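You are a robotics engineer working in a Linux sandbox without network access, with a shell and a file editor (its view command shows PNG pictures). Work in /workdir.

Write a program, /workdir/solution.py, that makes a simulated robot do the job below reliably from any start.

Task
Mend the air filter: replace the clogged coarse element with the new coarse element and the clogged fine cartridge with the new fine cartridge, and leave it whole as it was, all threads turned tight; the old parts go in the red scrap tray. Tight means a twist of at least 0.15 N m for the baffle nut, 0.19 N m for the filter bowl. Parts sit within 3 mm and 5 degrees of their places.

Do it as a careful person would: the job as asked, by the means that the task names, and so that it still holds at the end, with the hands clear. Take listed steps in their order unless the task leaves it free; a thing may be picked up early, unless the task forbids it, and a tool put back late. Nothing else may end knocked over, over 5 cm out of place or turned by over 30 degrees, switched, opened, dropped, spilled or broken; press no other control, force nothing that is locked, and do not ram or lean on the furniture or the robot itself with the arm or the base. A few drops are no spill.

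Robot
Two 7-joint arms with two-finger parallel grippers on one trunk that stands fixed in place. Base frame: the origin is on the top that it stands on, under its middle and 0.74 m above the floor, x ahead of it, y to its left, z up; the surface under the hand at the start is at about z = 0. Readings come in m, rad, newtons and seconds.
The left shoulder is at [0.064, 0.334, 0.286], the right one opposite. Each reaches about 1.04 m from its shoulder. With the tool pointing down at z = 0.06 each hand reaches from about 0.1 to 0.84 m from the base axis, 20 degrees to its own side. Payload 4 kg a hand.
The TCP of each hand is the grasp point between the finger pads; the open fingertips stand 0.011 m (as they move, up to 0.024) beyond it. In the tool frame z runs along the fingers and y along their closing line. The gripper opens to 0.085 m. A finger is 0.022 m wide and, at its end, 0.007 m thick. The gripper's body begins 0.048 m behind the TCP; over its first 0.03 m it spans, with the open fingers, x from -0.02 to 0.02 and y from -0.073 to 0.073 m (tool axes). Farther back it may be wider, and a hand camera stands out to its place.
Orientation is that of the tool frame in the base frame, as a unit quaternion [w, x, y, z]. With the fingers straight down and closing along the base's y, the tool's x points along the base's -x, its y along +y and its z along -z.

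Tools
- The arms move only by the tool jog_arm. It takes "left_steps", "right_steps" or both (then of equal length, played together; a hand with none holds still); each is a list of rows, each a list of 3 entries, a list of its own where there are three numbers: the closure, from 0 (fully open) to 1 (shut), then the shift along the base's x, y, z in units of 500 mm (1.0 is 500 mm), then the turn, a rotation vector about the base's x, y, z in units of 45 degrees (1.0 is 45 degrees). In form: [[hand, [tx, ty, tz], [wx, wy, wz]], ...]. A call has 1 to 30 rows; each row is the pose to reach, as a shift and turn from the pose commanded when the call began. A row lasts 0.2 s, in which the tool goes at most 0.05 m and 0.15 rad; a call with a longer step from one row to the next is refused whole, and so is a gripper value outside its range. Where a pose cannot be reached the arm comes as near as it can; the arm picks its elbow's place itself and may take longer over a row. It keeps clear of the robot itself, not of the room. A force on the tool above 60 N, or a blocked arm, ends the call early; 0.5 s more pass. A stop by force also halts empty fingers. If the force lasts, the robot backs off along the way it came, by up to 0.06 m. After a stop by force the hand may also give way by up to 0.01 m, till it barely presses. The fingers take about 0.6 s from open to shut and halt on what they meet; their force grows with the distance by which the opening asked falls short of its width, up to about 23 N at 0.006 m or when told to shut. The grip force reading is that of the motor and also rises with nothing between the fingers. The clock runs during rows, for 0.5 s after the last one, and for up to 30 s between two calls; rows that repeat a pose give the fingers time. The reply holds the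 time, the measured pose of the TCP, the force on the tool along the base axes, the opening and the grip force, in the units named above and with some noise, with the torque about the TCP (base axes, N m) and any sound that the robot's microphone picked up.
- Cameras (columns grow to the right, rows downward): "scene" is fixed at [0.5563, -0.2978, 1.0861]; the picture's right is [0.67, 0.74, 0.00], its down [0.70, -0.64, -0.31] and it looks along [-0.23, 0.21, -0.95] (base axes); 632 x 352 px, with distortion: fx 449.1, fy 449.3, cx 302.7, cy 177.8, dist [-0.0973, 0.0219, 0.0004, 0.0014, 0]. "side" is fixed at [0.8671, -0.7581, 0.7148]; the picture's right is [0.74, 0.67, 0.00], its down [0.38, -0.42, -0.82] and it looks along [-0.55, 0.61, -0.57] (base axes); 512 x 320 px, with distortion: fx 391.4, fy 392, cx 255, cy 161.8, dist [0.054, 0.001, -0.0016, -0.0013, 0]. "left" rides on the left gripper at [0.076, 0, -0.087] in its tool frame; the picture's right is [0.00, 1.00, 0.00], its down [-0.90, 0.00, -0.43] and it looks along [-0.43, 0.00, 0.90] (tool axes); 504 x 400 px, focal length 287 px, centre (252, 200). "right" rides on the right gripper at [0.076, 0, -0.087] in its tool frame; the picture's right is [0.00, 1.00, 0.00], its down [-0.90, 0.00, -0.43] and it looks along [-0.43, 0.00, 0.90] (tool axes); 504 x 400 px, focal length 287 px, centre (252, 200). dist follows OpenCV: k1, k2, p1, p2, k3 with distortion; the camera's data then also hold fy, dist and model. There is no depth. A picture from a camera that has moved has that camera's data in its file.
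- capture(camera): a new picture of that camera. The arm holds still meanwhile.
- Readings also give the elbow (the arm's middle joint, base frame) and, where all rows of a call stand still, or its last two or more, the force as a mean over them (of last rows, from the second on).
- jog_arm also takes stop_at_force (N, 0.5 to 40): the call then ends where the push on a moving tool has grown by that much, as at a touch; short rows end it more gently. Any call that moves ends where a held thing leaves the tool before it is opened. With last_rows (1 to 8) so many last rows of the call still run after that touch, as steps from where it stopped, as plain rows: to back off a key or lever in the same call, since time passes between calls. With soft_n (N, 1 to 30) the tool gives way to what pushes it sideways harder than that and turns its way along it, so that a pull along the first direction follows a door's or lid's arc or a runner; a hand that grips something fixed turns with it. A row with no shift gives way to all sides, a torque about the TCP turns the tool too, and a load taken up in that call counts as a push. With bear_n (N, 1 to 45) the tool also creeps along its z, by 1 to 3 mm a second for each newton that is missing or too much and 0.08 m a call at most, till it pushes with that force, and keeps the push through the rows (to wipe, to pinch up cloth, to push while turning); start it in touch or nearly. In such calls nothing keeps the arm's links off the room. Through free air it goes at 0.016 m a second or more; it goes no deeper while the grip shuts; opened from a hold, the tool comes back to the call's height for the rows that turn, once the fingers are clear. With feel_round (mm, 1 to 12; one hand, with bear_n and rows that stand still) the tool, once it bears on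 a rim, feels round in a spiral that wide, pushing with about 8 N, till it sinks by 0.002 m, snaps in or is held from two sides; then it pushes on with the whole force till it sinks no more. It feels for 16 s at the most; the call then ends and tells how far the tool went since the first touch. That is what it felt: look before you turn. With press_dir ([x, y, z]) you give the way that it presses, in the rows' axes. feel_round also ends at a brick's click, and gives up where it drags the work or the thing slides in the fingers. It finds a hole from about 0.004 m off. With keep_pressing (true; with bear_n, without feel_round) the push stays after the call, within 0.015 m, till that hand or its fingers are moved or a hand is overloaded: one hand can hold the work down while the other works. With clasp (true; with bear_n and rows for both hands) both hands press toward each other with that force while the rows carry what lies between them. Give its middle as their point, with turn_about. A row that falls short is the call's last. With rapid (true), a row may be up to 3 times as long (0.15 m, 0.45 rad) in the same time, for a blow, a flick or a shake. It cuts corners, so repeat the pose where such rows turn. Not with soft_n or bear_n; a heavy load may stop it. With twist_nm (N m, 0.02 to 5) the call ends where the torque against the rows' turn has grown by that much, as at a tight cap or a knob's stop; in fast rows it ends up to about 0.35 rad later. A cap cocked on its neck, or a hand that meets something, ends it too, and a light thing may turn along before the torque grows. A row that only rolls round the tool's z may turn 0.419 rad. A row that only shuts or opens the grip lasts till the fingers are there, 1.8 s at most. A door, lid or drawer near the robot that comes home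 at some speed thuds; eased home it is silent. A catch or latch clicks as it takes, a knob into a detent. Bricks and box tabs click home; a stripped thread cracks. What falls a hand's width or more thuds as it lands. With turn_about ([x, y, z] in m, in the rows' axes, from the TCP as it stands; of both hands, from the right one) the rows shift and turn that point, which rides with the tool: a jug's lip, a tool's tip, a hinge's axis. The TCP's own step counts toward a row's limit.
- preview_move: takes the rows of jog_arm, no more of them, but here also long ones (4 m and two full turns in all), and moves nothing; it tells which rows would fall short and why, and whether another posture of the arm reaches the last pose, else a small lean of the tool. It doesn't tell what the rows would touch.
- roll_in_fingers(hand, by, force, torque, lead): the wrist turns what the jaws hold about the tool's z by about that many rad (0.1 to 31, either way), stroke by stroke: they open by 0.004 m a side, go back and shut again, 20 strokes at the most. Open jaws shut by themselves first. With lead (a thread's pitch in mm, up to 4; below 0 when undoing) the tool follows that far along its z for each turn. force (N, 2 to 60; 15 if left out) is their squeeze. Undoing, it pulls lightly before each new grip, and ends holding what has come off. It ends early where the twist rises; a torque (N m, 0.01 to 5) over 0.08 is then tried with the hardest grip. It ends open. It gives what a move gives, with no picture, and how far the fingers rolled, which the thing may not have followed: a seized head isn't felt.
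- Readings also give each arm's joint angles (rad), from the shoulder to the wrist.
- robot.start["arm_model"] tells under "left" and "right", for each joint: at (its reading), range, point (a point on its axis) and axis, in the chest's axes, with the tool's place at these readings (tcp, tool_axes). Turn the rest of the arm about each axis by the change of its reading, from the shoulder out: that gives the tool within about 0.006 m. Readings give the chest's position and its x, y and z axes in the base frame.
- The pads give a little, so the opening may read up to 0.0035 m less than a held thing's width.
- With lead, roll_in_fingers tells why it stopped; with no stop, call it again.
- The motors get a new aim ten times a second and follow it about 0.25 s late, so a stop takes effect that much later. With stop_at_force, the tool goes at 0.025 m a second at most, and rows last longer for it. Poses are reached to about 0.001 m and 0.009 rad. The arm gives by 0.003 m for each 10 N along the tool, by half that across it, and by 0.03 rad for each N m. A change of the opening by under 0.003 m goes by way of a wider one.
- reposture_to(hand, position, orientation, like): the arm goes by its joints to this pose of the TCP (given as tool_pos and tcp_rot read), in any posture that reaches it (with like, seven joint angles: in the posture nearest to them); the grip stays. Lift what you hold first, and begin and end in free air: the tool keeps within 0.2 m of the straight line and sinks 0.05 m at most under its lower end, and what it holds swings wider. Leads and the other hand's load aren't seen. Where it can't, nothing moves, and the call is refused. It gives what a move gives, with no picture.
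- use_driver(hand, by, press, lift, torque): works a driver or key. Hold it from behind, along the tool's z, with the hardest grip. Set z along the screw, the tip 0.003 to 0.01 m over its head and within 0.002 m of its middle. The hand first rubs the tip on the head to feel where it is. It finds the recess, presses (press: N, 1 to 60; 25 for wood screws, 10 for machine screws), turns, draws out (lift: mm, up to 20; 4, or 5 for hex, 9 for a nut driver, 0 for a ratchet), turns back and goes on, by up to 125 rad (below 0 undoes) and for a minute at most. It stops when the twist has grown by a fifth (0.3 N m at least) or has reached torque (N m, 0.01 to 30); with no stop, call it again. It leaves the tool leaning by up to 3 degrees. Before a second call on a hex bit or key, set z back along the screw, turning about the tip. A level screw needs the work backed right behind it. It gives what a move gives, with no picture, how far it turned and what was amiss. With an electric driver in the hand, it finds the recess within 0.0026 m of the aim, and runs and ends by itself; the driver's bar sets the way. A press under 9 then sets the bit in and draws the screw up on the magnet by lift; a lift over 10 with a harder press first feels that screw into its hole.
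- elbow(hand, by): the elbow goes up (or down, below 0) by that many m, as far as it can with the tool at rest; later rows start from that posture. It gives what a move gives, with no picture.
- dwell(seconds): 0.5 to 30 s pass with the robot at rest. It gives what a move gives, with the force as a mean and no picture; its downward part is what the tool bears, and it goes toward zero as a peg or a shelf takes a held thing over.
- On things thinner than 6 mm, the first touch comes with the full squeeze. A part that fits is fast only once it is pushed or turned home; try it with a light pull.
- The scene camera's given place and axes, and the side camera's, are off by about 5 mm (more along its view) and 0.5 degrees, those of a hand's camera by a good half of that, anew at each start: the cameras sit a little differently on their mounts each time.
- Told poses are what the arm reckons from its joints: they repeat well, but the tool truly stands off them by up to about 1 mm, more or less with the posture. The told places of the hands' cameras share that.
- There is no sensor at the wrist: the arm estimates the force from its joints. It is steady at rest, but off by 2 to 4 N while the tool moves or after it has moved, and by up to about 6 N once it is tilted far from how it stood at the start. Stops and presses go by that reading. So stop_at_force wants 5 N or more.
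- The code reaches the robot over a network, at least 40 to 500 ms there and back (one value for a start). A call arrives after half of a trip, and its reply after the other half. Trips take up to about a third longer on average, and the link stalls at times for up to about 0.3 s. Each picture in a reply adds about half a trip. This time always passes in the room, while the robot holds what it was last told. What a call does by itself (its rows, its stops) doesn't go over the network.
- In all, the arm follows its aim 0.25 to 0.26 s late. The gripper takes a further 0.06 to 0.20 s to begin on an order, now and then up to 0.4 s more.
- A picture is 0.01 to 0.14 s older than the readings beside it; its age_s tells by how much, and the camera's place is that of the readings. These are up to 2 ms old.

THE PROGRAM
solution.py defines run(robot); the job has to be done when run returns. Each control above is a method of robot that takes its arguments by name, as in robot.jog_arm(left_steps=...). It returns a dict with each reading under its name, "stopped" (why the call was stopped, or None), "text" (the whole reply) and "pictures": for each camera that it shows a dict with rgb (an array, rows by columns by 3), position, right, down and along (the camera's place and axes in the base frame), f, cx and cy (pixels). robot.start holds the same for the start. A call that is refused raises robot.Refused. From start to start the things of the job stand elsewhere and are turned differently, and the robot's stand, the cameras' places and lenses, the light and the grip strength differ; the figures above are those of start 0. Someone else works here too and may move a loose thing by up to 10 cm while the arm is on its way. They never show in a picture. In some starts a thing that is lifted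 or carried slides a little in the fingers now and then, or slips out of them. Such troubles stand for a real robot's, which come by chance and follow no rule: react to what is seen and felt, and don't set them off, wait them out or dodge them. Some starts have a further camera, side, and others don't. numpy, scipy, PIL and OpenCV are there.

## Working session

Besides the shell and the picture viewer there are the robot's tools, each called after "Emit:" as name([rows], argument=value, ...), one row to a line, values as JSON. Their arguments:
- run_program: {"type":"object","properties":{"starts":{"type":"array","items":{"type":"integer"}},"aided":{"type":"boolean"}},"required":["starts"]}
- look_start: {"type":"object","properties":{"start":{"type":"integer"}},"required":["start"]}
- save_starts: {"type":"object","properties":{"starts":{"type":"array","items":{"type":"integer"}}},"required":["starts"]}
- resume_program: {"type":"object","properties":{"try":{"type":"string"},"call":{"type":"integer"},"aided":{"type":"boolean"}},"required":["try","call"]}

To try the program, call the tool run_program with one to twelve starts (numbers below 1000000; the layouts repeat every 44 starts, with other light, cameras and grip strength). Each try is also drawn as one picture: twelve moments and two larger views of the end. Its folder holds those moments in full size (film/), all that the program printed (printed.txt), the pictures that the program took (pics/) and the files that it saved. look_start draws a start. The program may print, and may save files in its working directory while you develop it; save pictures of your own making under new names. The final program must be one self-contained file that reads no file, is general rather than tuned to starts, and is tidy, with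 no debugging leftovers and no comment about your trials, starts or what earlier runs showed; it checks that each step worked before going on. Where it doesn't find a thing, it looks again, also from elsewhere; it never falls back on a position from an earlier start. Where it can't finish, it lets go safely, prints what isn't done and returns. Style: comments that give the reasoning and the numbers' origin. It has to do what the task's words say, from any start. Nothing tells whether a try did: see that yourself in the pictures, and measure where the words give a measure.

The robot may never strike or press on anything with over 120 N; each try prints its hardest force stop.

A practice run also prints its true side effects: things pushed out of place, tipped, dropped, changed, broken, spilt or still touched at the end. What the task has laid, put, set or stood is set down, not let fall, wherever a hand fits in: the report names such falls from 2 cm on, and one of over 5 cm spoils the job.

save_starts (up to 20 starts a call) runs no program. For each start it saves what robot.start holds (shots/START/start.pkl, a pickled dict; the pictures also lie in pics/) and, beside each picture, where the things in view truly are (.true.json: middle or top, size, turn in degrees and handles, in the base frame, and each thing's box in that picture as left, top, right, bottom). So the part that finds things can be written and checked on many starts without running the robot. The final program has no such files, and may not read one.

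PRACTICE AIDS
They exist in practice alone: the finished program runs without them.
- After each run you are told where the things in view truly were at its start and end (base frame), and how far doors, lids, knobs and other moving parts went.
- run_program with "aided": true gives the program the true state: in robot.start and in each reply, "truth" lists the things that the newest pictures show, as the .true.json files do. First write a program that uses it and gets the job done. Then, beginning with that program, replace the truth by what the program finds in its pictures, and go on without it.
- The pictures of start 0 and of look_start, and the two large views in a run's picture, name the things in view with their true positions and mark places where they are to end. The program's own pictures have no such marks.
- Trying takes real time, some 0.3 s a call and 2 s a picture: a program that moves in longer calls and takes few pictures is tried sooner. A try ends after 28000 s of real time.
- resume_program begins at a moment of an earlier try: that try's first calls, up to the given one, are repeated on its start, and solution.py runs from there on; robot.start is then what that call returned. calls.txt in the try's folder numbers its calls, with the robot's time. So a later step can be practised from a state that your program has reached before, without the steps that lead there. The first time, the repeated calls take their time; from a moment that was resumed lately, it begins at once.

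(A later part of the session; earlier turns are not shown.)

Emit:
run_program(starts=[3048,3049,3050,3051,3052,3053,3054,3055,3056,3057,3058,3059])

```text
start 3048: the program ran to its end; ended at 877 s after 304 calls; force stops 0; side effects: none; picture: runs/045_start3048/film.png
truly, at the start (base frame, m): new coarse element middle [0.064, -0.225, 0.017], turned 0.0 degrees; new fine cartridge middle [0.144, 0.057, 0.028], turned 134.0 degrees; baffle nut middle [0.318, -0.1, 0.102], turned 0.0 degrees; filter bowl middle [0.318, -0.1, 0.109], turned 0.0 degrees; filter bowl middle [0.422, -0.1, 0.109], turned 0.0 degrees; clogged coarse element middle [0.318, -0.1, 0.079], turned 0.0 degrees; clogged fine cartridge middle [0.422, -0.1, 0.09], turned 0.0 degrees; red scrap tray top [0.63, -0.095, 0.004], turned 0.0 degrees; filter leaflet middle [0.45, 0.112, 0.133], turned -8.0 degrees
truly, at the end (base frame, m): new coarse element middle [0.318, -0.1, 0.079], turned -104.0 degrees; new fine cartridge middle [0.422, -0.1, 0.09], turned 132.0 degrees; baffle nut middle [0.318, -0.1, 0.102], turned 9.0 degrees; filter bowl middle [0.318, -0.1, 0.109], turned 25.0 degrees; filter bowl middle [0.422, -0.1, 0.109], turned 102.0 degrees; clogged coarse element middle [0.604, -0.096, 0.021], turned -12.0 degrees; clogged fine cartridge middle [0.67, -0.097, 0.032], turned -68.0 degrees; red scrap tray top [0.63, -0.095, 0.004], turned 0.0 degrees; filter leaflet middle [0.45, 0.112, 0.133], turned -8.0 degrees; red scrap tray middle [0.63, -0.095, 0.018], turned 0.0 degrees
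Both inserts are replaced, all threads are tight, the old parts are in the tray.
t 877 calls 304

start 3049: the program ran to its end; ended at 805 s after 267 calls; force stops 0; side effects: none; picture: runs/045_start3049/film.png
truly, at the start (base frame, m): new coarse element middle [0.151, 0.211, 0.017], turned -123.0 degrees; new fine cartridge middle [0.296, 0.027, 0.028], turned -175.0 degrees; baffle nut middle [0.2, 0.082, 0.102], turned -90.0 degrees; filter bowl middle [0.2, 0.082, 0.109], turned -90.0 degrees; filter bowl middle [0.2, -0.022, 0.109], turned -90.0 degrees; clogged coarse element middle [0.2, 0.082, 0.079], turned -90.0 degrees; clogged fine cartridge middle [0.2, -0.022, 0.09], turned -90.0 degrees; red scrap tray top [0.205, -0.23, 0.004], turned -90.0 degrees; filter leaflet middle [0.481, -0.05, 0.133], turned -78.0 degrees
truly, at the end (base frame, m): new coarse element middle [0.201, 0.083, 0.079], turned -55.0 degrees; new fine cartridge middle [0.2, -0.022, 0.09], turned -175.0 degrees; baffle nut middle [0.2, 0.082, 0.102], turned -160.0 degrees; filter bowl middle [0.2, 0.082, 0.109], turned -62.0 degrees; filter bowl middle [0.2, -0.022, 0.109], turned 56.0 degrees; clogged coarse element middle [0.222, -0.215, 0.021], turned 168.0 degrees; clogged fine cartridge middle [0.2, -0.181, 0.032], turned -79.0 degrees; red scrap tray top [0.205, -0.23, 0.004], turned -90.0 degrees; filter leaflet middle [0.481, -0.05, 0.133], turned -78.0 degrees; red scrap tray middle [0.205, -0.23, 0.018], turned -90.0 degrees
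Setback: the coarse filter's bowl slipped out of the fingers
Both inserts are replaced, all threads are tight, the old parts are in the tray.
t 805 calls 267

start 3050: the program ran to its end; ended at 875 s after 303 calls; force stops 0; side effects: none; picture: runs/045_start3050/film.png
truly, at the start (base frame, m): new coarse element middle [0.153, 0.011, 0.017], turned 113.0 degrees; new fine cartridge middle [0.116, -0.094, 0.028], turned 46.0 degrees; baffle nut middle [0.318, -0.1, 0.102], turned 0.0 degrees; filter bowl middle [0.318, -0.1, 0.109], turned 0.0 degrees; filter bowl middle [0.422, -0.1, 0.109], turned 0.0 degrees; clogged coarse element middle [0.318, -0.1, 0.079], turned 0.0 degrees; clogged fine cartridge middle [0.422, -0.1, 0.09], turned 0.0 degrees; red scrap tray top [0.63, -0.095, 0.004], turned 0.0 degrees; filter leaflet middle [0.471, 0.151, 0.133], turned 14.0 degrees
truly, at the end (base frame, m): new coarse element middle [0.318, -0.1, 0.079], turned 98.0 degrees; new fine cartridge middle [0.423, -0.1, 0.09], turned -23.0 degrees; baffle nut middle [0.318, -0.1, 0.102], turned 22.0 degrees; filter bowl middle [0.318, -0.1, 0.109], turned 16.0 degrees; filter bowl middle [0.422, -0.1, 0.109], turned 127.0 degrees; clogged coarse element middle [0.612, -0.097, 0.021], turned -11.0 degrees; clogged fine cartridge middle [0.668, -0.092, 0.032], turned -67.0 degrees; red scrap tray top [0.63, -0.095, 0.004], turned 0.0 degrees; filter leaflet middle [0.471, 0.151, 0.133], turned 14.0 degrees; red scrap tray middle [0.63, -0.095, 0.018], turned 0.0 degrees
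Setback: no hand can get at the new element
Setback: the fingers shut to 0.000 m, not on the new element
Both inserts are replaced, all threads are tight, the old parts are in the tray.
t 874 calls 303

start 3051: the program ran to its end; ended at 783 s after 259 calls; force stops 0; side effects: none; picture: runs/045_start3051/film.png
truly, at the start (base frame, m): new coarse element middle [0.229, 0.331, 0.017], turned 14.0 degrees; new fine cartridge middle [0.097, 0.096, 0.028], turned -141.0 degrees; baffle nut middle [0.2, 0.132, 0.102], turned -90.0 degrees; filter bowl middle [0.2, 0.132, 0.109], turned -90.0 degrees; filter bowl middle [0.2, 0.028, 0.109], turned -90.0 degrees; clogged coarse element middle [0.2, 0.132, 0.079], turned -90.0 degrees; clogged fine cartridge middle [0.2, 0.028, 0.09], turned -90.0 degrees; red scrap tray top [0.205, -0.18, 0.004], turned -90.0 degrees; filter leaflet middle [0.499, 0.182, 0.133], turned -86.0 degrees; parts bin middle [0.6, 0.54, 0.063], turned -87.0 degrees
truly, at the end (base frame, m): new coarse element middle [0.201, 0.132, 0.079], turned 3.0 degrees; new fine cartridge middle [0.2, 0.028, 0.09], turned -175.0 degrees; baffle nut middle [0.2, 0.132, 0.102], turned -130.0 degrees; filter bowl middle [0.2, 0.132, 0.109], turned -90.0 degrees; filter bowl middle [0.2, 0.028, 0.109], turned -20.0 degrees; clogged coarse element middle [0.218, -0.136, 0.021], turned 180.0 degrees; clogged fine cartridge middle [0.197, -0.204, 0.032], turned -146.0 degrees; red scrap tray top [0.205, -0.18, 0.004], turned -90.0 degrees; filter leaflet middle [0.499, 0.182, 0.133], turned -86.0 degrees; red scrap tray middle [0.205, -0.18, 0.018], turned -90.0 degrees
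Both inserts are replaced, all threads are tight, the old parts are in the tray.
t 783 calls 259

start 3052: the program ran to its end; ended at 1400 s after 475 calls; force stops 0; side effects: none; picture: runs/045_start3052/film.png
truly, at the start (base frame, m): new coarse element middle [0.259, -0.229, 0.017], turned 135.0 degrees; new fine cartridge middle [0.262, -0.388, 0.028], turned -74.0 degrees; baffle nut middle [0.15, -0.232, 0.102], turned 90.0 degrees; filter bowl middle [0.15, -0.232, 0.109], turned 90.0 degrees; filter bowl middle [0.15, -0.128, 0.109], turned 90.0 degrees; clogged coarse element middle [0.15, -0.232, 0.079], turned 90.0 degrees; clogged fine cartridge middle [0.15, -0.128, 0.09], turned 90.0 degrees; red scrap tray top [0.145, 0.08, 0.004], turned 90.0 degrees
truly, at the end (base frame, m): new coarse element middle [0.151, -0.233, 0.079], turned 103.0 degrees; new fine cartridge middle [0.15, -0.128, 0.09], turned -67.0 degrees; baffle nut middle [0.15, -0.232, 0.102], turned -142.0 degrees; filter bowl middle [0.15, -0.232, 0.109], turned -120.0 degrees; filter bowl middle [0.15, -0.128, 0.109], turned -177.0 degrees; clogged coarse element middle [0.147, 0.057, 0.021], turned 68.0 degrees; clogged fine cartridge middle [0.147, 0.098, 0.032], turned 56.0 degrees; red scrap tray top [0.145, 0.08, 0.004], turned 90.0 degrees; filter leaflet middle [-0.13, -0.298, 0.133], turned 83.0 degrees; parts bin middle [-0.25, -0.64, 0.063], turned 93.0 degrees; red scrap tray middle [0.145, 0.08, 0.018], turned 90.0 degrees
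Setback: the baffle nut is stuck
Setback: the baffle nut does not get tight
Both inserts are replaced, all threads are tight, the old parts are in the tray.
t 1400 calls 475

start 3053: the program ran to its end; ended at 786 s after 251 calls; force stops 0; side effects: none; picture: runs/045_start3053/film.png
truly, at the start (base frame, m): new coarse element middle [0.31, -0.228, 0.017], turned 171.0 degrees; new fine cartridge middle [0.16, -0.065, 0.028], turned -152.0 degrees; baffle nut middle [0.318, -0.1, 0.102], turned 0.0 degrees; filter bowl middle [0.318, -0.1, 0.109], turned 0.0 degrees; filter bowl middle [0.422, -0.1, 0.109], turned 0.0 degrees; clogged coarse element middle [0.318, -0.1, 0.079], turned 0.0 degrees; clogged fine cartridge middle [0.422, -0.1, 0.09], turned 0.0 degrees; red scrap tray top [0.63, -0.095, 0.004], turned 0.0 degrees; filter leaflet middle [0.466, 0.179, 0.133], turned 0.0 degrees
truly, at the end (base frame, m): new coarse element middle [0.318, -0.1, 0.079], turned 127.0 degrees; new fine cartridge middle [0.422, -0.1, 0.09], turned -175.0 degrees; baffle nut middle [0.318, -0.1, 0.102], turned 56.0 degrees; filter bowl middle [0.318, -0.1, 0.109], turned 8.0 degrees; filter bowl middle [0.422, -0.1, 0.109], turned 125.0 degrees; clogged coarse element middle [0.608, -0.1, 0.021], turned -11.0 degrees; clogged fine cartridge middle [0.671, -0.097, 0.032], turned -67.0 degrees; red scrap tray top [0.63, -0.095, 0.004], turned 0.0 degrees; filter leaflet middle [0.466, 0.179, 0.133], turned 0.0 degrees; red scrap tray middle [0.63, -0.095, 0.018], turned 0.0 degrees
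Both inserts are replaced, all threads are tight, the old parts are in the tray.
t 786 calls 251

start 3054: the program ran to its end; ended at 842 s after 299 calls; force stops 0; side effects: none; picture: runs/045_start3054/film.png
truly, at the start (base frame, m): new coarse element middle [0.379, -0.149, 0.017], turned 79.0 degrees; new fine cartridge middle [0.104, 0.184, 0.028], turned -83.0 degrees; baffle nut middle [0.2, -0.118, 0.102], turned -90.0 degrees; filter bowl middle [0.2, -0.118, 0.109], turned -90.0 degrees; filter bowl middle [0.2, -0.222, 0.109], turned -90.0 degrees; clogged coarse element middle [0.2, -0.118, 0.079], turned -90.0 degrees; clogged fine cartridge middle [0.2, -0.222, 0.09], turned -90.0 degrees; red scrap tray top [0.205, -0.43, 0.004], turned -90.0 degrees; filter leaflet middle [0.524, -0.088, 0.133], turned -95.0 degrees; red scrap tray middle [0.205, -0.43, 0.018], turned -90.0 degrees
truly, at the end (base frame, m): new coarse element middle [0.201, -0.117, 0.079], turned 79.0 degrees; new fine cartridge middle [0.2, -0.223, 0.09], turned -136.0 degrees; baffle nut middle [0.2, -0.118, 0.102], turned -137.0 degrees; filter bowl middle [0.2, -0.118, 0.109], turned -14.0 degrees; filter bowl middle [0.2, -0.222, 0.109], turned -17.0 degrees; clogged coarse element middle [0.21, -0.372, 0.021], turned -135.0 degrees; clogged fine cartridge middle [0.208, -0.426, 0.032], turned -147.0 degrees; red scrap tray top [0.205, -0.43, 0.004], turned -90.0 degrees; filter leaflet middle [0.524, -0.088, 0.133], turned -95.0 degrees; red scrap tray middle [0.205, -0.43, 0.018], turned -90.0 degrees
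Both inserts are replaced, all threads are tight, the old parts are in the tray.
t 842 calls 299

start 3055: the program ran to its end; ended at 1115 s after 402 calls; force stops 0; side effects: none; picture: runs/045_start3055/film.png
truly, at the start (base frame, m): new coarse element middle [0.102, -0.23, 0.017], turned 138.0 degrees; new fine cartridge middle [0.158, 0.182, 0.028], turned 166.0 degrees; baffle nut middle [0.2, -0.118, 0.102], turned -90.0 degrees; filter bowl middle [0.2, -0.118, 0.109], turned -90.0 degrees; filter bowl middle [0.2, -0.222, 0.109], turned -90.0 degrees; clogged coarse element middle [0.2, -0.118, 0.079], turned -90.0 degrees; clogged fine cartridge middle [0.2, -0.222, 0.09], turned -90.0 degrees; red scrap tray top [0.205, -0.43, 0.004], turned -90.0 degrees; filter leaflet middle [0.476, -0.159, 0.133], turned -103.0 degrees
truly, at the end (base frame, m): new coarse element middle [0.199, -0.117, 0.079], turned -154.0 degrees; new fine cartridge middle [0.2, -0.222, 0.09], turned 135.0 degrees; baffle nut middle [0.2, -0.118, 0.102], turned -39.0 degrees; filter bowl middle [0.2, -0.118, 0.109], turned 11.0 degrees; filter bowl middle [0.2, -0.222, 0.109], turned 0.0 degrees; clogged coarse element middle [0.2, -0.369, 0.021], turned -146.0 degrees; clogged fine cartridge middle [0.203, -0.425, 0.032], turned -146.0 degrees; red scrap tray top [0.205, -0.43, 0.004], turned -90.0 degrees; filter leaflet middle [0.476, -0.159, 0.133], turned -103.0 degrees; red scrap tray middle [0.205, -0.43, 0.018], turned -90.0 degrees
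Setback: the fingers shut to 0.000 m, not on the new cartridge
Setback: stopped (left hand): the held thing left the tool; the commanded pose is now the measured one
Setback: the coarse filter's bowl does not get tight
Both inserts are replaced, all threads are tight, the old parts are in the tray.
t 1115 calls 402

start 3056: the program ran to its end; ended at 736 s after 255 calls; force stops 0; side effects: none; picture: runs/045_start3056/film.png
truly, at the start (base frame, m): new coarse element middle [0.12, -0.072, 0.017], turned 119.0 degrees; new fine cartridge middle [0.346, -0.211, 0.028], turned 169.0 degrees; baffle nut middle [0.318, -0.1, 0.102], turned 0.0 degrees; filter bowl middle [0.318, -0.1, 0.109], turned 0.0 degrees; filter bowl middle [0.422, -0.1, 0.109], turned 0.0 degrees; clogged coarse element middle [0.318, -0.1, 0.079], turned 0.0 degrees; clogged fine cartridge middle [0.422, -0.1, 0.09], turned 0.0 degrees; red scrap tray top [0.63, -0.095, 0.004], turned 0.0 degrees; filter leaflet middle [0.32, 0.125, 0.133], turned 0.0 degrees; red scrap tray middle [0.63, -0.095, 0.018], turned 0.0 degrees
truly, at the end (base frame, m): new coarse element middle [0.317, -0.1, 0.079], turned 152.0 degrees; new fine cartridge middle [0.422, -0.1, 0.09], turned -157.0 degrees; baffle nut middle [0.318, -0.1, 0.102], turned 19.0 degrees; filter bowl middle [0.318, -0.1, 0.109], turned 34.0 degrees; filter bowl middle [0.422, -0.1, 0.109], turned 101.0 degrees; clogged coarse element middle [0.614, -0.096, 0.021], turned -11.0 degrees; clogged fine cartridge middle [0.678, -0.096, 0.032], turned -67.0 degrees; red scrap tray top [0.63, -0.095, 0.004], turned 0.0 degrees; filter leaflet middle [0.32, 0.125, 0.133], turned 0.0 degrees; red scrap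 tray middle [0.63, -0.095, 0.018], turned 0.0 degrees
Both inserts are replaced, all threads are tight, the old parts are in the tray.
t 736 calls 255

start 3057: the program ran to its end; ended at 834 s after 302 calls; force stops 0; side effects: none; picture: runs/045_start3057/film.png
truly, at the start (base frame, m): new coarse element middle [0.208, -0.152, 0.017], turned -76.0 degrees; new fine cartridge middle [0.183, 0.094, 0.028], turned 155.0 degrees; baffle nut middle [0.318, -0.1, 0.102], turned 0.0 degrees; filter bowl middle [0.318, -0.1, 0.109], turned 0.0 degrees; filter bowl middle [0.422, -0.1, 0.109], turned 0.0 degrees; clogged coarse element middle [0.318, -0.1, 0.079], turned 0.0 degrees; clogged fine cartridge middle [0.422, -0.1, 0.09], turned 0.0 degrees; red scrap tray top [0.63, -0.095, 0.004], turned 0.0 degrees; filter leaflet middle [0.443, 0.083, 0.133], turned 0.0 degrees; red scrap tray middle [0.63, -0.095, 0.018], turned 0.0 degrees
truly, at the end (base frame, m): new coarse element middle [0.318, -0.101, 0.079], turned -99.0 degrees; new fine cartridge middle [0.423, -0.1, 0.09], turned 95.0 degrees; baffle nut middle [0.318, -0.1, 0.102], turned 72.0 degrees; filter bowl middle [0.318, -0.1, 0.109], turned 58.0 degrees; filter bowl middle [0.422, -0.1, 0.109], turned 98.0 degrees; clogged coarse element middle [0.61, -0.097, 0.021], turned 1.0 degrees; clogged fine cartridge middle [0.666, -0.096, 0.032], turned -90.0 degrees; filter leaflet middle [0.443, 0.083, 0.133], turned 0.0 degrees; red scrap tray middle [0.63, -0.095, 0.018], turned 0.0 degrees
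Setback: the new cartridge slipped out of the fingers
Both inserts are replaced, all threads are tight, the old parts are in the tray.
t 834 calls 302

start 3058: the program ran to its end; ended at 791 s after 287 calls; force stops 0; side effects: none; picture: runs/045_start3058/film.png
truly, at the start (base frame, m): new coarse element middle [0.118, -0.24, 0.017], turned -98.0 degrees; new fine cartridge middle [0.306, -0.238, 0.028], turned 155.0 degrees; baffle nut middle [0.318, -0.1, 0.102], turned 0.0 degrees; filter bowl middle [0.318, -0.1, 0.109], turned 0.0 degrees; filter bowl middle [0.422, -0.1, 0.109], turned 0.0 degrees; clogged coarse element middle [0.318, -0.1, 0.079], turned 0.0 degrees; clogged fine cartridge middle [0.422, -0.1, 0.09], turned 0.0 degrees; red scrap tray top [0.63, -0.095, 0.004], turned 0.0 degrees; filter leaflet middle [0.402, 0.186, 0.133], turned 8.0 degrees
truly, at the end (base frame, m): new coarse element middle [0.318, -0.1, 0.079], turned -102.0 degrees; new fine cartridge middle [0.422, -0.1, 0.09], turned 133.0 degrees; baffle nut middle [0.318, -0.1, 0.102], turned 20.0 degrees; filter bowl middle [0.318, -0.1, 0.109], turned 172.0 degrees; filter bowl middle [0.422, -0.1, 0.109], turned 137.0 degrees; clogged coarse element middle [0.608, -0.095, 0.021], turned -11.0 degrees; clogged fine cartridge middle [0.673, -0.092, 0.032], turned -90.0 degrees; red scrap tray top [0.63, -0.095, 0.004], turned 0.0 degrees; filter leaflet middle [0.402, 0.186, 0.133], turned 8.0 degrees; red scrap tray middle [0.63, -0.095, 0.018], turned 0.0 degrees
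Both inserts are replaced, all threads are tight, the old parts are in the tray.
t 791 calls 287

start 3059: the program ran to its end; ended at 863 s after 299 calls; force stops 0; side effects: none; picture: runs/045_start3059/film.png
truly, at the start (base frame, m): new coarse element middle [0.066, -0.214, 0.017], turned 16.0 degrees; new fine cartridge middle [0.2, -0.052, 0.028], turned 160.0 degrees; baffle nut middle [0.318, -0.1, 0.102], turned 0.0 degrees; filter bowl middle [0.318, -0.1, 0.109], turned 0.0 degrees; filter bowl middle [0.422, -0.1, 0.109], turned 0.0 degrees; clogged coarse element middle [0.318, -0.1, 0.079], turned 0.0 degrees; clogged fine cartridge middle [0.422, -0.1, 0.09], turned 0.0 degrees; red scrap tray top [0.63, -0.095, 0.004], turned 0.0 degrees; filter leaflet middle [0.333, 0.121, 0.133], turned 7.0 degrees; red scrap tray middle [0.63, -0.095, 0.018], turned 0.0 degrees
truly, at the end (base frame, m): new coarse element middle [0.318, -0.1, 0.079], turned -1.0 degrees; new fine cartridge middle [0.422, -0.1, 0.09], turned 170.0 degrees; baffle nut middle [0.318, -0.1, 0.102], turned 28.0 degrees; filter bowl middle [0.318, -0.1, 0.109], turned -35.0 degrees; filter bowl middle [0.422, -0.1, 0.109], turned -74.0 degrees; clogged coarse element middle [0.613, -0.1, 0.021], turned -11.0 degrees; clogged fine cartridge middle [0.672, -0.094, 0.032], turned -90.0 degrees; red scrap tray top [0.63, -0.095, 0.004], turned 0.0 degrees; filter leaflet middle [0.333, 0.121, 0.133], turned 7.0 degrees; red scrap tray middle [0.63, -0.095, 0.018], turned 0.0 degrees
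Setback: the right hand fell short of [ 0.422 -0.1    0.119]
Both inserts are replaced, all threads are tight, the old parts are in the tray.
t 862 calls 299
```

```bash
cd /workdir && grep -n "SETBACK\|STEP" runs/045_start3052/log.txt; grep -n "SETBACK\|STEP" runs/045_start3055/log.txt; grep -n "SETBACK" runs/045_start3059/log.txt runs/045_start3050/log.txt
```

```text
1:STEP prepare []
20:STEP remove ["coarse filter's bowl"]
48:STEP remove ['baffle nut']
79:SETBACK the baffle nut is stuck
112:STEP scrap ['clogged element']
127:STEP fit ['new element']
148:STEP fit ['baffle nut']
236:SETBACK the baffle nut does not get tight
369:STEP remove ["fine filter's bowl"]
389:STEP scrap ['clogged cartridge']
403:STEP fit ['new cartridge']
435:STEP fit ["fine filter's bowl"]
467:STEP fit ["coarse filter's bowl"]
503:STEP withdraw []
1:STEP prepare []
24:STEP remove ["coarse filter's bowl"]
47:STEP remove ['baffle nut']
76:STEP scrap ['clogged element']
90:STEP fit ['new element']
128:STEP fit ['baffle nut']
177:STEP remove ["fine filter's bowl"]
202:STEP scrap ['clogged cartridge']
216:STEP fit ['new cartridge']
237:SETBACK the fingers shut to 0.000 m, not on the new cartridge
278:SETBACK stopped (left hand): the held thing left the tool; the commanded pose is now the measured one
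314:STEP fit ["fine filter's bowl"]
345:STEP fit ["coarse filter's bowl"]
399:SETBACK the coarse filter's bowl does not get tight
437:STEP withdraw []
runs/045_start3059/log.txt:254:SETBACK the right hand fell short of [ 0.422 -0.1    0.119]
runs/045_start3050/log.txt:91:SETBACK no hand can get at the new element
runs/045_start3050/log.txt:106:SETBACK the fingers shut to 0.000 m, not on the new element
```

```bash
cd /workdir && sed -n 48,110p runs/045_start3052/log.txt | cut -c1-190
```

```text
STEP remove ['baffle nut']
 40  111.0 open<approach<take_off<remove l p(0.3205 -0.1197 0.1189) y-3.14 tl0.003 o0.0484 F(-2 -0 -0) T0.01 q3 0.00 q7 -1.04 n1
 41  113.0 drive<go<travel<approach l p(0.1499 -0.2315 0.1519) y-3.14 tl0.006 o0.0484 F(-1 1 -1) T-0.09 q3 0.01 q7 -1.40 n6
 42  114.8 feel_to<descend<take_off<remove l p(0.1499 -0.2316 0.1222) y-3.14 tl0.006 o0.0484 F(-3 0 1) T0.12 q3 0.01 q7 -1.40 n1
 43  116.6 shut<take_off<remove l p(0.1499 -0.2318 0.1226) y-3.14 tl0.006 o0.0307 F(-3 -1 2) T0.11 q3 0.01 q7 -1.40 n1
 44  118.6 unscrew<take_off<remove l p(0.1501 -0.2321 0.1229) y-2.16 tl0.002 o0.0307 F(-1 -3 -6) T0.13 q3 0.26 q7 -2.24 n7
 45  123.6 unscrew<take_off<remove l p(0.1503 -0.2321 0.1233) y-2.16 tl0.007 o0.0307 F(-2 -1 -7) T0.09 q3 0.26 q7 -2.24 n16
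 46  128.5 unscrew<take_off<remove l p(0.1505 -0.2317 0.1233) y-2.16 tl0.006 o0.0307 F(0 -4 -7) T0.02 q3 0.26 q7 -2.24 n16
 47  133.2 unscrew<take_off<remove l p(0.1504 -0.2318 0.1234) y-2.16 tl0.004 o0.0304 F(-0 -2 -7) T-0.03 q3 0.26 q7 -2.24 n16
 48  138.0 unscrew<take_off<remove l p(0.1500 -0.2323 0.1240) y-2.16 tl0.004 o0.0300 F(-2 -2 -5) T0.07 q3 0.26 q7 -2.24 n16
 49  142.7 unscrew<take_off<remove l p(0.1508 -0.2316 0.1242) y-2.16 tl0.006 o0.0304 F(-1 -1 -6) T-0.11 q3 0.26 q7 -2.23 n16
 50  147.3 unscrew<take_off<remove l p(0.1501 -0.2325 0.1243) y-2.16 tl0.002 o0.0307 F(-1 -1 -7) T0.04 q3 0.26 q7 -2.24 n16
 51  151.8 unscrew<take_off<remove l p(0.1506 -0.2316 0.1238) y-2.16 tl0.007 o0.0307 F(-3 -2 -6) T0.05 q3 0.26 q7 -2.24 n16
 52  156.5 unscrew<take_off<remove l p(0.1504 -0.2323 0.1245) y-2.16 tl0.004 o0.0307 F(-2 -3 -7) T0.06 q3 0.26 q7 -2.24 n16
 53  160.9 unscrew<take_off<remove l p(0.1505 -0.2322 0.1245) y-2.16 tl0.009 o0.0307 F(-0 -2 -7) T-0.01 q3 0.26 q7 -2.24 n16
 54  165.6 unscrew<take_off<remove l p(0.1505 -0.2321 0.1242) y-2.16 tl0.004 o0.0307 F(-0 -3 -6) T0.07 q3 0.27 q7 -2.24 n16
 55  170.4 unscrew<take_off<remove l p(0.1507 -0.2318 0.1250) y-2.16 tl0.004 o0.0304 F(0 -2 -6) T0.00 q3 0.27 q7 -2.24 n16
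 56  174.9 unscrew<take_off<remove l p(0.1506 -0.2321 0.1249) y-2.16 tl0.004 o0.0300 F(-0 -2 -8) T0.12 q3 0.27 q7 -2.24 n16
 57  179.3 unscrew<take_off<remove l p(0.1504 -0.2317 0.1258) y-2.16 tl0.004 o0.0300 F(1 -1 -6) T0.06 q3 0.27 q7 -2.24 n16
 58  184.1 unscrew<take_off<remove l p(0.1507 -0.2314 0.1259) y-2.15 tl0.007 o0.0304 F(0 -2 -5) T-0.12 q3 0.27 q7 -2.24 n16
 59  188.7 unscrew<take_off<remove l p(0.1502 -0.2324 0.1260) y-2.16 tl0.007 o0.0307 F(0 -4 -8) T0.07 q3 0.26 q7 -2.24 n16
 60  193.2 unscrew<take_off<remove l p(0.1504 -0.2315 0.1253) y-2.16 tl0.004 o0.0307 F(-2 -2 -6) T0.12 q3 0.27 q7 -2.24 n16
 61  197.9 unscrew<take_off<remove l p(0.1503 -0.2319 0.1257) y-2.16 tl0.007 o0.0307 F(0 -1 -7) T0.08 q3 0.27 q7 -2.24 n16
 62  202.7 unscrew<take_off<remove l p(0.1504 -0.2318 0.1260) y-2.16 tl0.004 o0.0307 F(-2 -3 -7) T0.03 q3 0.27 q7 -2.24 n16
 63  207.2 unscrew<take_off<remove l p(0.1500 -0.2325 0.1269) y-2.15 tl0.006 o0.0304 F(-1 -5 -5) T0.10 q3 0.27 q7 -2.24 n16
 64  211.6 unscrew<take_off<remove l p(0.1503 -0.2321 0.1270) y-2.16 tl0.004 o0.0300 F(-2 -1 -5) T-0.05 q3 0.27 q7 -2.24 n16
 65  216.3 unscrew<take_off<remove l p(0.1501 -0.2323 0.1272) y-2.16 tl0.003 o0.0300 F(0 -1 -7) T-0.01 q3 0.27 q7 -2.24 n16
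 66  220.8 unscrew<take_off<remove l p(0.1504 -0.2320 0.1276) y-2.16 tl0.007 o0.0304 F(-0 -2 -4) T0.06 q3 0.27 q7 -2.24 n16
 67  225.8 unscrew<take_off<remove l p(0.1504 -0.2318 0.1279) y-2.16 tl0.006 o0.0307 F(-2 -1 -3) T-0.03 q3 0.26 q7 -2.23 n16
 68  227.3 feel_to<probe<take_off<remove l p(0.1507 -0.2312 0.1304) y-2.17 tl0.007 o0.0304 F(-2 3 -0) T-0.10 q3 0.26 q7 -2.23 n2 STOP stopped in row 2 (left hand): the force on the tool chan
 69  228.8 feel_to<probe<take_off<remove l p(0.1511 -0.2309 0.1317) y-2.17 tl0.004 o0.0300 F(-1 2 3) T-0.01 q3 0.27 q7 -2.23 n2 STOP stopped in row 2 (left hand): the force on the tool chang
SETBACK the baffle nut is stuck
RECOVER
 70  229.8 open<recover<recover l p(0.1501 -0.2317 0.1308) y-2.16 tl0.003 o0.0499 F(-2 1 0) T0.12 q3 0.27 q7 -2.24 n1
 71  233.6 feel_to<back_out<recover<recover l p(0.1501 -0.2313 0.2101) y-2.16 tl0.003 o0.0499 F(-2 -1 -1) T-0.07 q3 0.28 q7 -2.26 n3
 72  237.5 drive<go<travel<approach l p(0.1496 -0.2323 0.1519) y-3.14 tl0.004 o0.0499 F(-0 0 -1) T0.00 q3 0.05 q7 -1.39 n15
 73  239.2 feel_to<descend<take_off<remove l p(0.1493 -0.2323 0.1250) y-3.14 tl0.004 o0.0499 F(-0 -1 1) T0.06 q3 0.05 q7 -1.38 n1
 74  240.0 glide<descend<take_off<remove l p(0.1499 -0.2324 0.1269) y-3.14 tl0.003 o0.0499 F(-3 1 0) T0.04 q3 0.05 q7 -1.38 n1
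 75  241.2 shut<take_off<remove l p(0.1503 -0.2320 0.1265) y-3.14 tl0.002 o0.0304 F(-4 4 -0) T0.04 q3 0.05 q7 -1.38 n1
 76  243.2 unscrew<take_off<remove l p(0.1505 -0.2320 0.1269) y-2.16 tl0.004 o0.0304 F(-1 -3 -8) T0.13 q3 0.29 q7 -2.22 n7
 77  247.9 unscrew<take_off<remove l p(0.1503 -0.2322 0.1270) y-2.16 tl0.004 o0.0307 F(-2 -3 -9) T-0.06 q3 0.29 q7 -2.23 n16
 78  252.6 unscrew<take_off<remove l p(0.1507 -0.2316 0.1268) y-2.17 tl0.006 o0.0307 F(-3 -2 -7) T-0.05 q3 0.29 q7 -2.22 n16
 79  257.6 unscrew<take_off<remove l p(0.1506 -0.2318 0.1276) y-2.16 tl0.006 o0.0307 F(-2 -4 -8) T0.12 q3 0.29 q7 -2.23 n16
 80  262.6 unscrew<take_off<remove l p(0.1502 -0.2322 0.1275) y-2.16 tl0.004 o0.0307 F(-3 -2 -8) T0.08 q3 0.29 q7 -2.23 n16
 81  267.4 unscrew<take_off<remove l p(0.1504 -0.2318 0.1277) y-2.16 tl0.004 o0.0304 F(-3 -1 -8) T0.11 q3 0.29 q7 -2.23 n16
 82  272.1 unscrew<take_off<remove l p(0.1503 -0.2321 0.1284) y-2.16 tl0.004 o0.0300 F(-1 -0 -5) T0.10 q3 0.28 q7 -2.23 n16
 83  276.6 unscrew<take_off<remove l p(0.1503 -0.2320 0.1283) y-2.16 tl0.000 o0.0300 F(-1 -1 -7) T-0.03 q3 0.28 q7 -2.23 n16
 84  281.3 unscrew<take_off<remove l p(0.1506 -0.2318 0.1285) y-2.16 tl0.006 o0.0304 F(-3 -1 -7) T0.02 q3 0.28 q7 -2.23 n16
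 85  286.0 unscrew<take_off<remove l p(0.1505 -0.2319 0.1288) y-2.16 tl0.004 o0.0307 F(-1 -1 -6) T-0.01 q3 0.28 q7 -2.23 n16
 86  290.7 unscrew<take_off<remove l p(0.1504 -0.2317 0.1290) y-2.16 tl0.004 o0.0307 F(-2 -3 -7) T0.09 q3 0.30 q7 -2.21 n16
 87  295.1 unscrew<take_off<remove l p(0.1504 -0.2315 0.1289) y-2.16 tl0.002 o0.0307 F(-1 -0 -8) T0.10 q3 0.30 q7 -2.22 n16
 88  299.8 unscrew<take_off<remove l p(0.1501 -0.2321 0.1294) y-2.16 tl0.004 o0.0307 F(-2 -1 -7) T0.06 q3 0.30 q7 -2.22 n16
 89  304.4 unscrew<take_off<remove l p(0.1506 -0.2314 0.1294) y-2.16 tl0.006 o0.0304 F(-2 -2 -7) T-0.01 q3 0.30 q7 -2.22 n16
 90  308.9 unscrew<take_off<remove l p(0.1506 -0.2318 0.1322) y-2.17 tl0.004 o0.0300 F(-3 -1 -1) T-0.18 q3 0.29 q7 -2.22 n16
 91  310.4 feel_to<probe<take_off<remove l p(0.1503 -0.2323 0.1539) y-2.17 tl0.004 o0.0300 F(-1 -2 -1) T-0.17 q3 0.30 q7 -2.23 n2
 92  313.3 reposture<drive<go<travel l:repo p(0.2684 -0.1151 0.1540) y-2.62 tl0.007 o0.0300 F(-3 -2 -0) T-0.02 q3 0.15 q7 -1.56 dq 0.34 0.67 dt 2.7 off 0.01
 93  316.1 reposture<drive<go<travel l:repo p(0.3199 0.0200 0.1518) y-3.14 tl0.004 o0.0300 F(-2 0 1) T-0.02 q3 0.00 q7 -0.87 dq 0.35 0.68 dt 2.8 off 0.01
 94  317.4 reposture<drive<go<travel l:repo p(0.3203 0.0204 0.0914) y3.14 tl0.004 o0.0300 F(-1 -0 0) T0.05 q3 -0.00 q7 -0.87 dq 0.18 0.01 dt 1.3 off 0.01
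 95  318.5 glide<drive<go<travel l p(0.3199 0.0199 0.0917) y-3.14 tl0.007 o0.0300 F(-3 1 0) T-0.01 q3 0.01 q7 -0.88 n1
 96  318.5 capture<look<look_around<set_down capture {'camera': 'left'}
 97  319.7 drive<go<travel<set_down l p(0.3198 0.0199 0.0918) y-3.14 tl0.007 o0.0300 F(-3 2 2) T-0.01 q3 0.01 q7 -0.88 n1
 98  323.2 feel_to<probe<lower<touch_down l p(0.3198 0.0196 0.0273) y-3.14 tl0.007 o0.0300 F(-2 -0 2) T0.19 q3 0.01 q7 -0.88 n4 STOP stopped in row 4 (left hand): the force on the tool chang
 99  324.5 open<let_go<touch_down<set_down l p(0.3198 0.0196 0.0272) y-3.14 tl0.007 o0.0473 F(-2 0 1) T0.14 q3 0.01 q7 -0.88 n1
```

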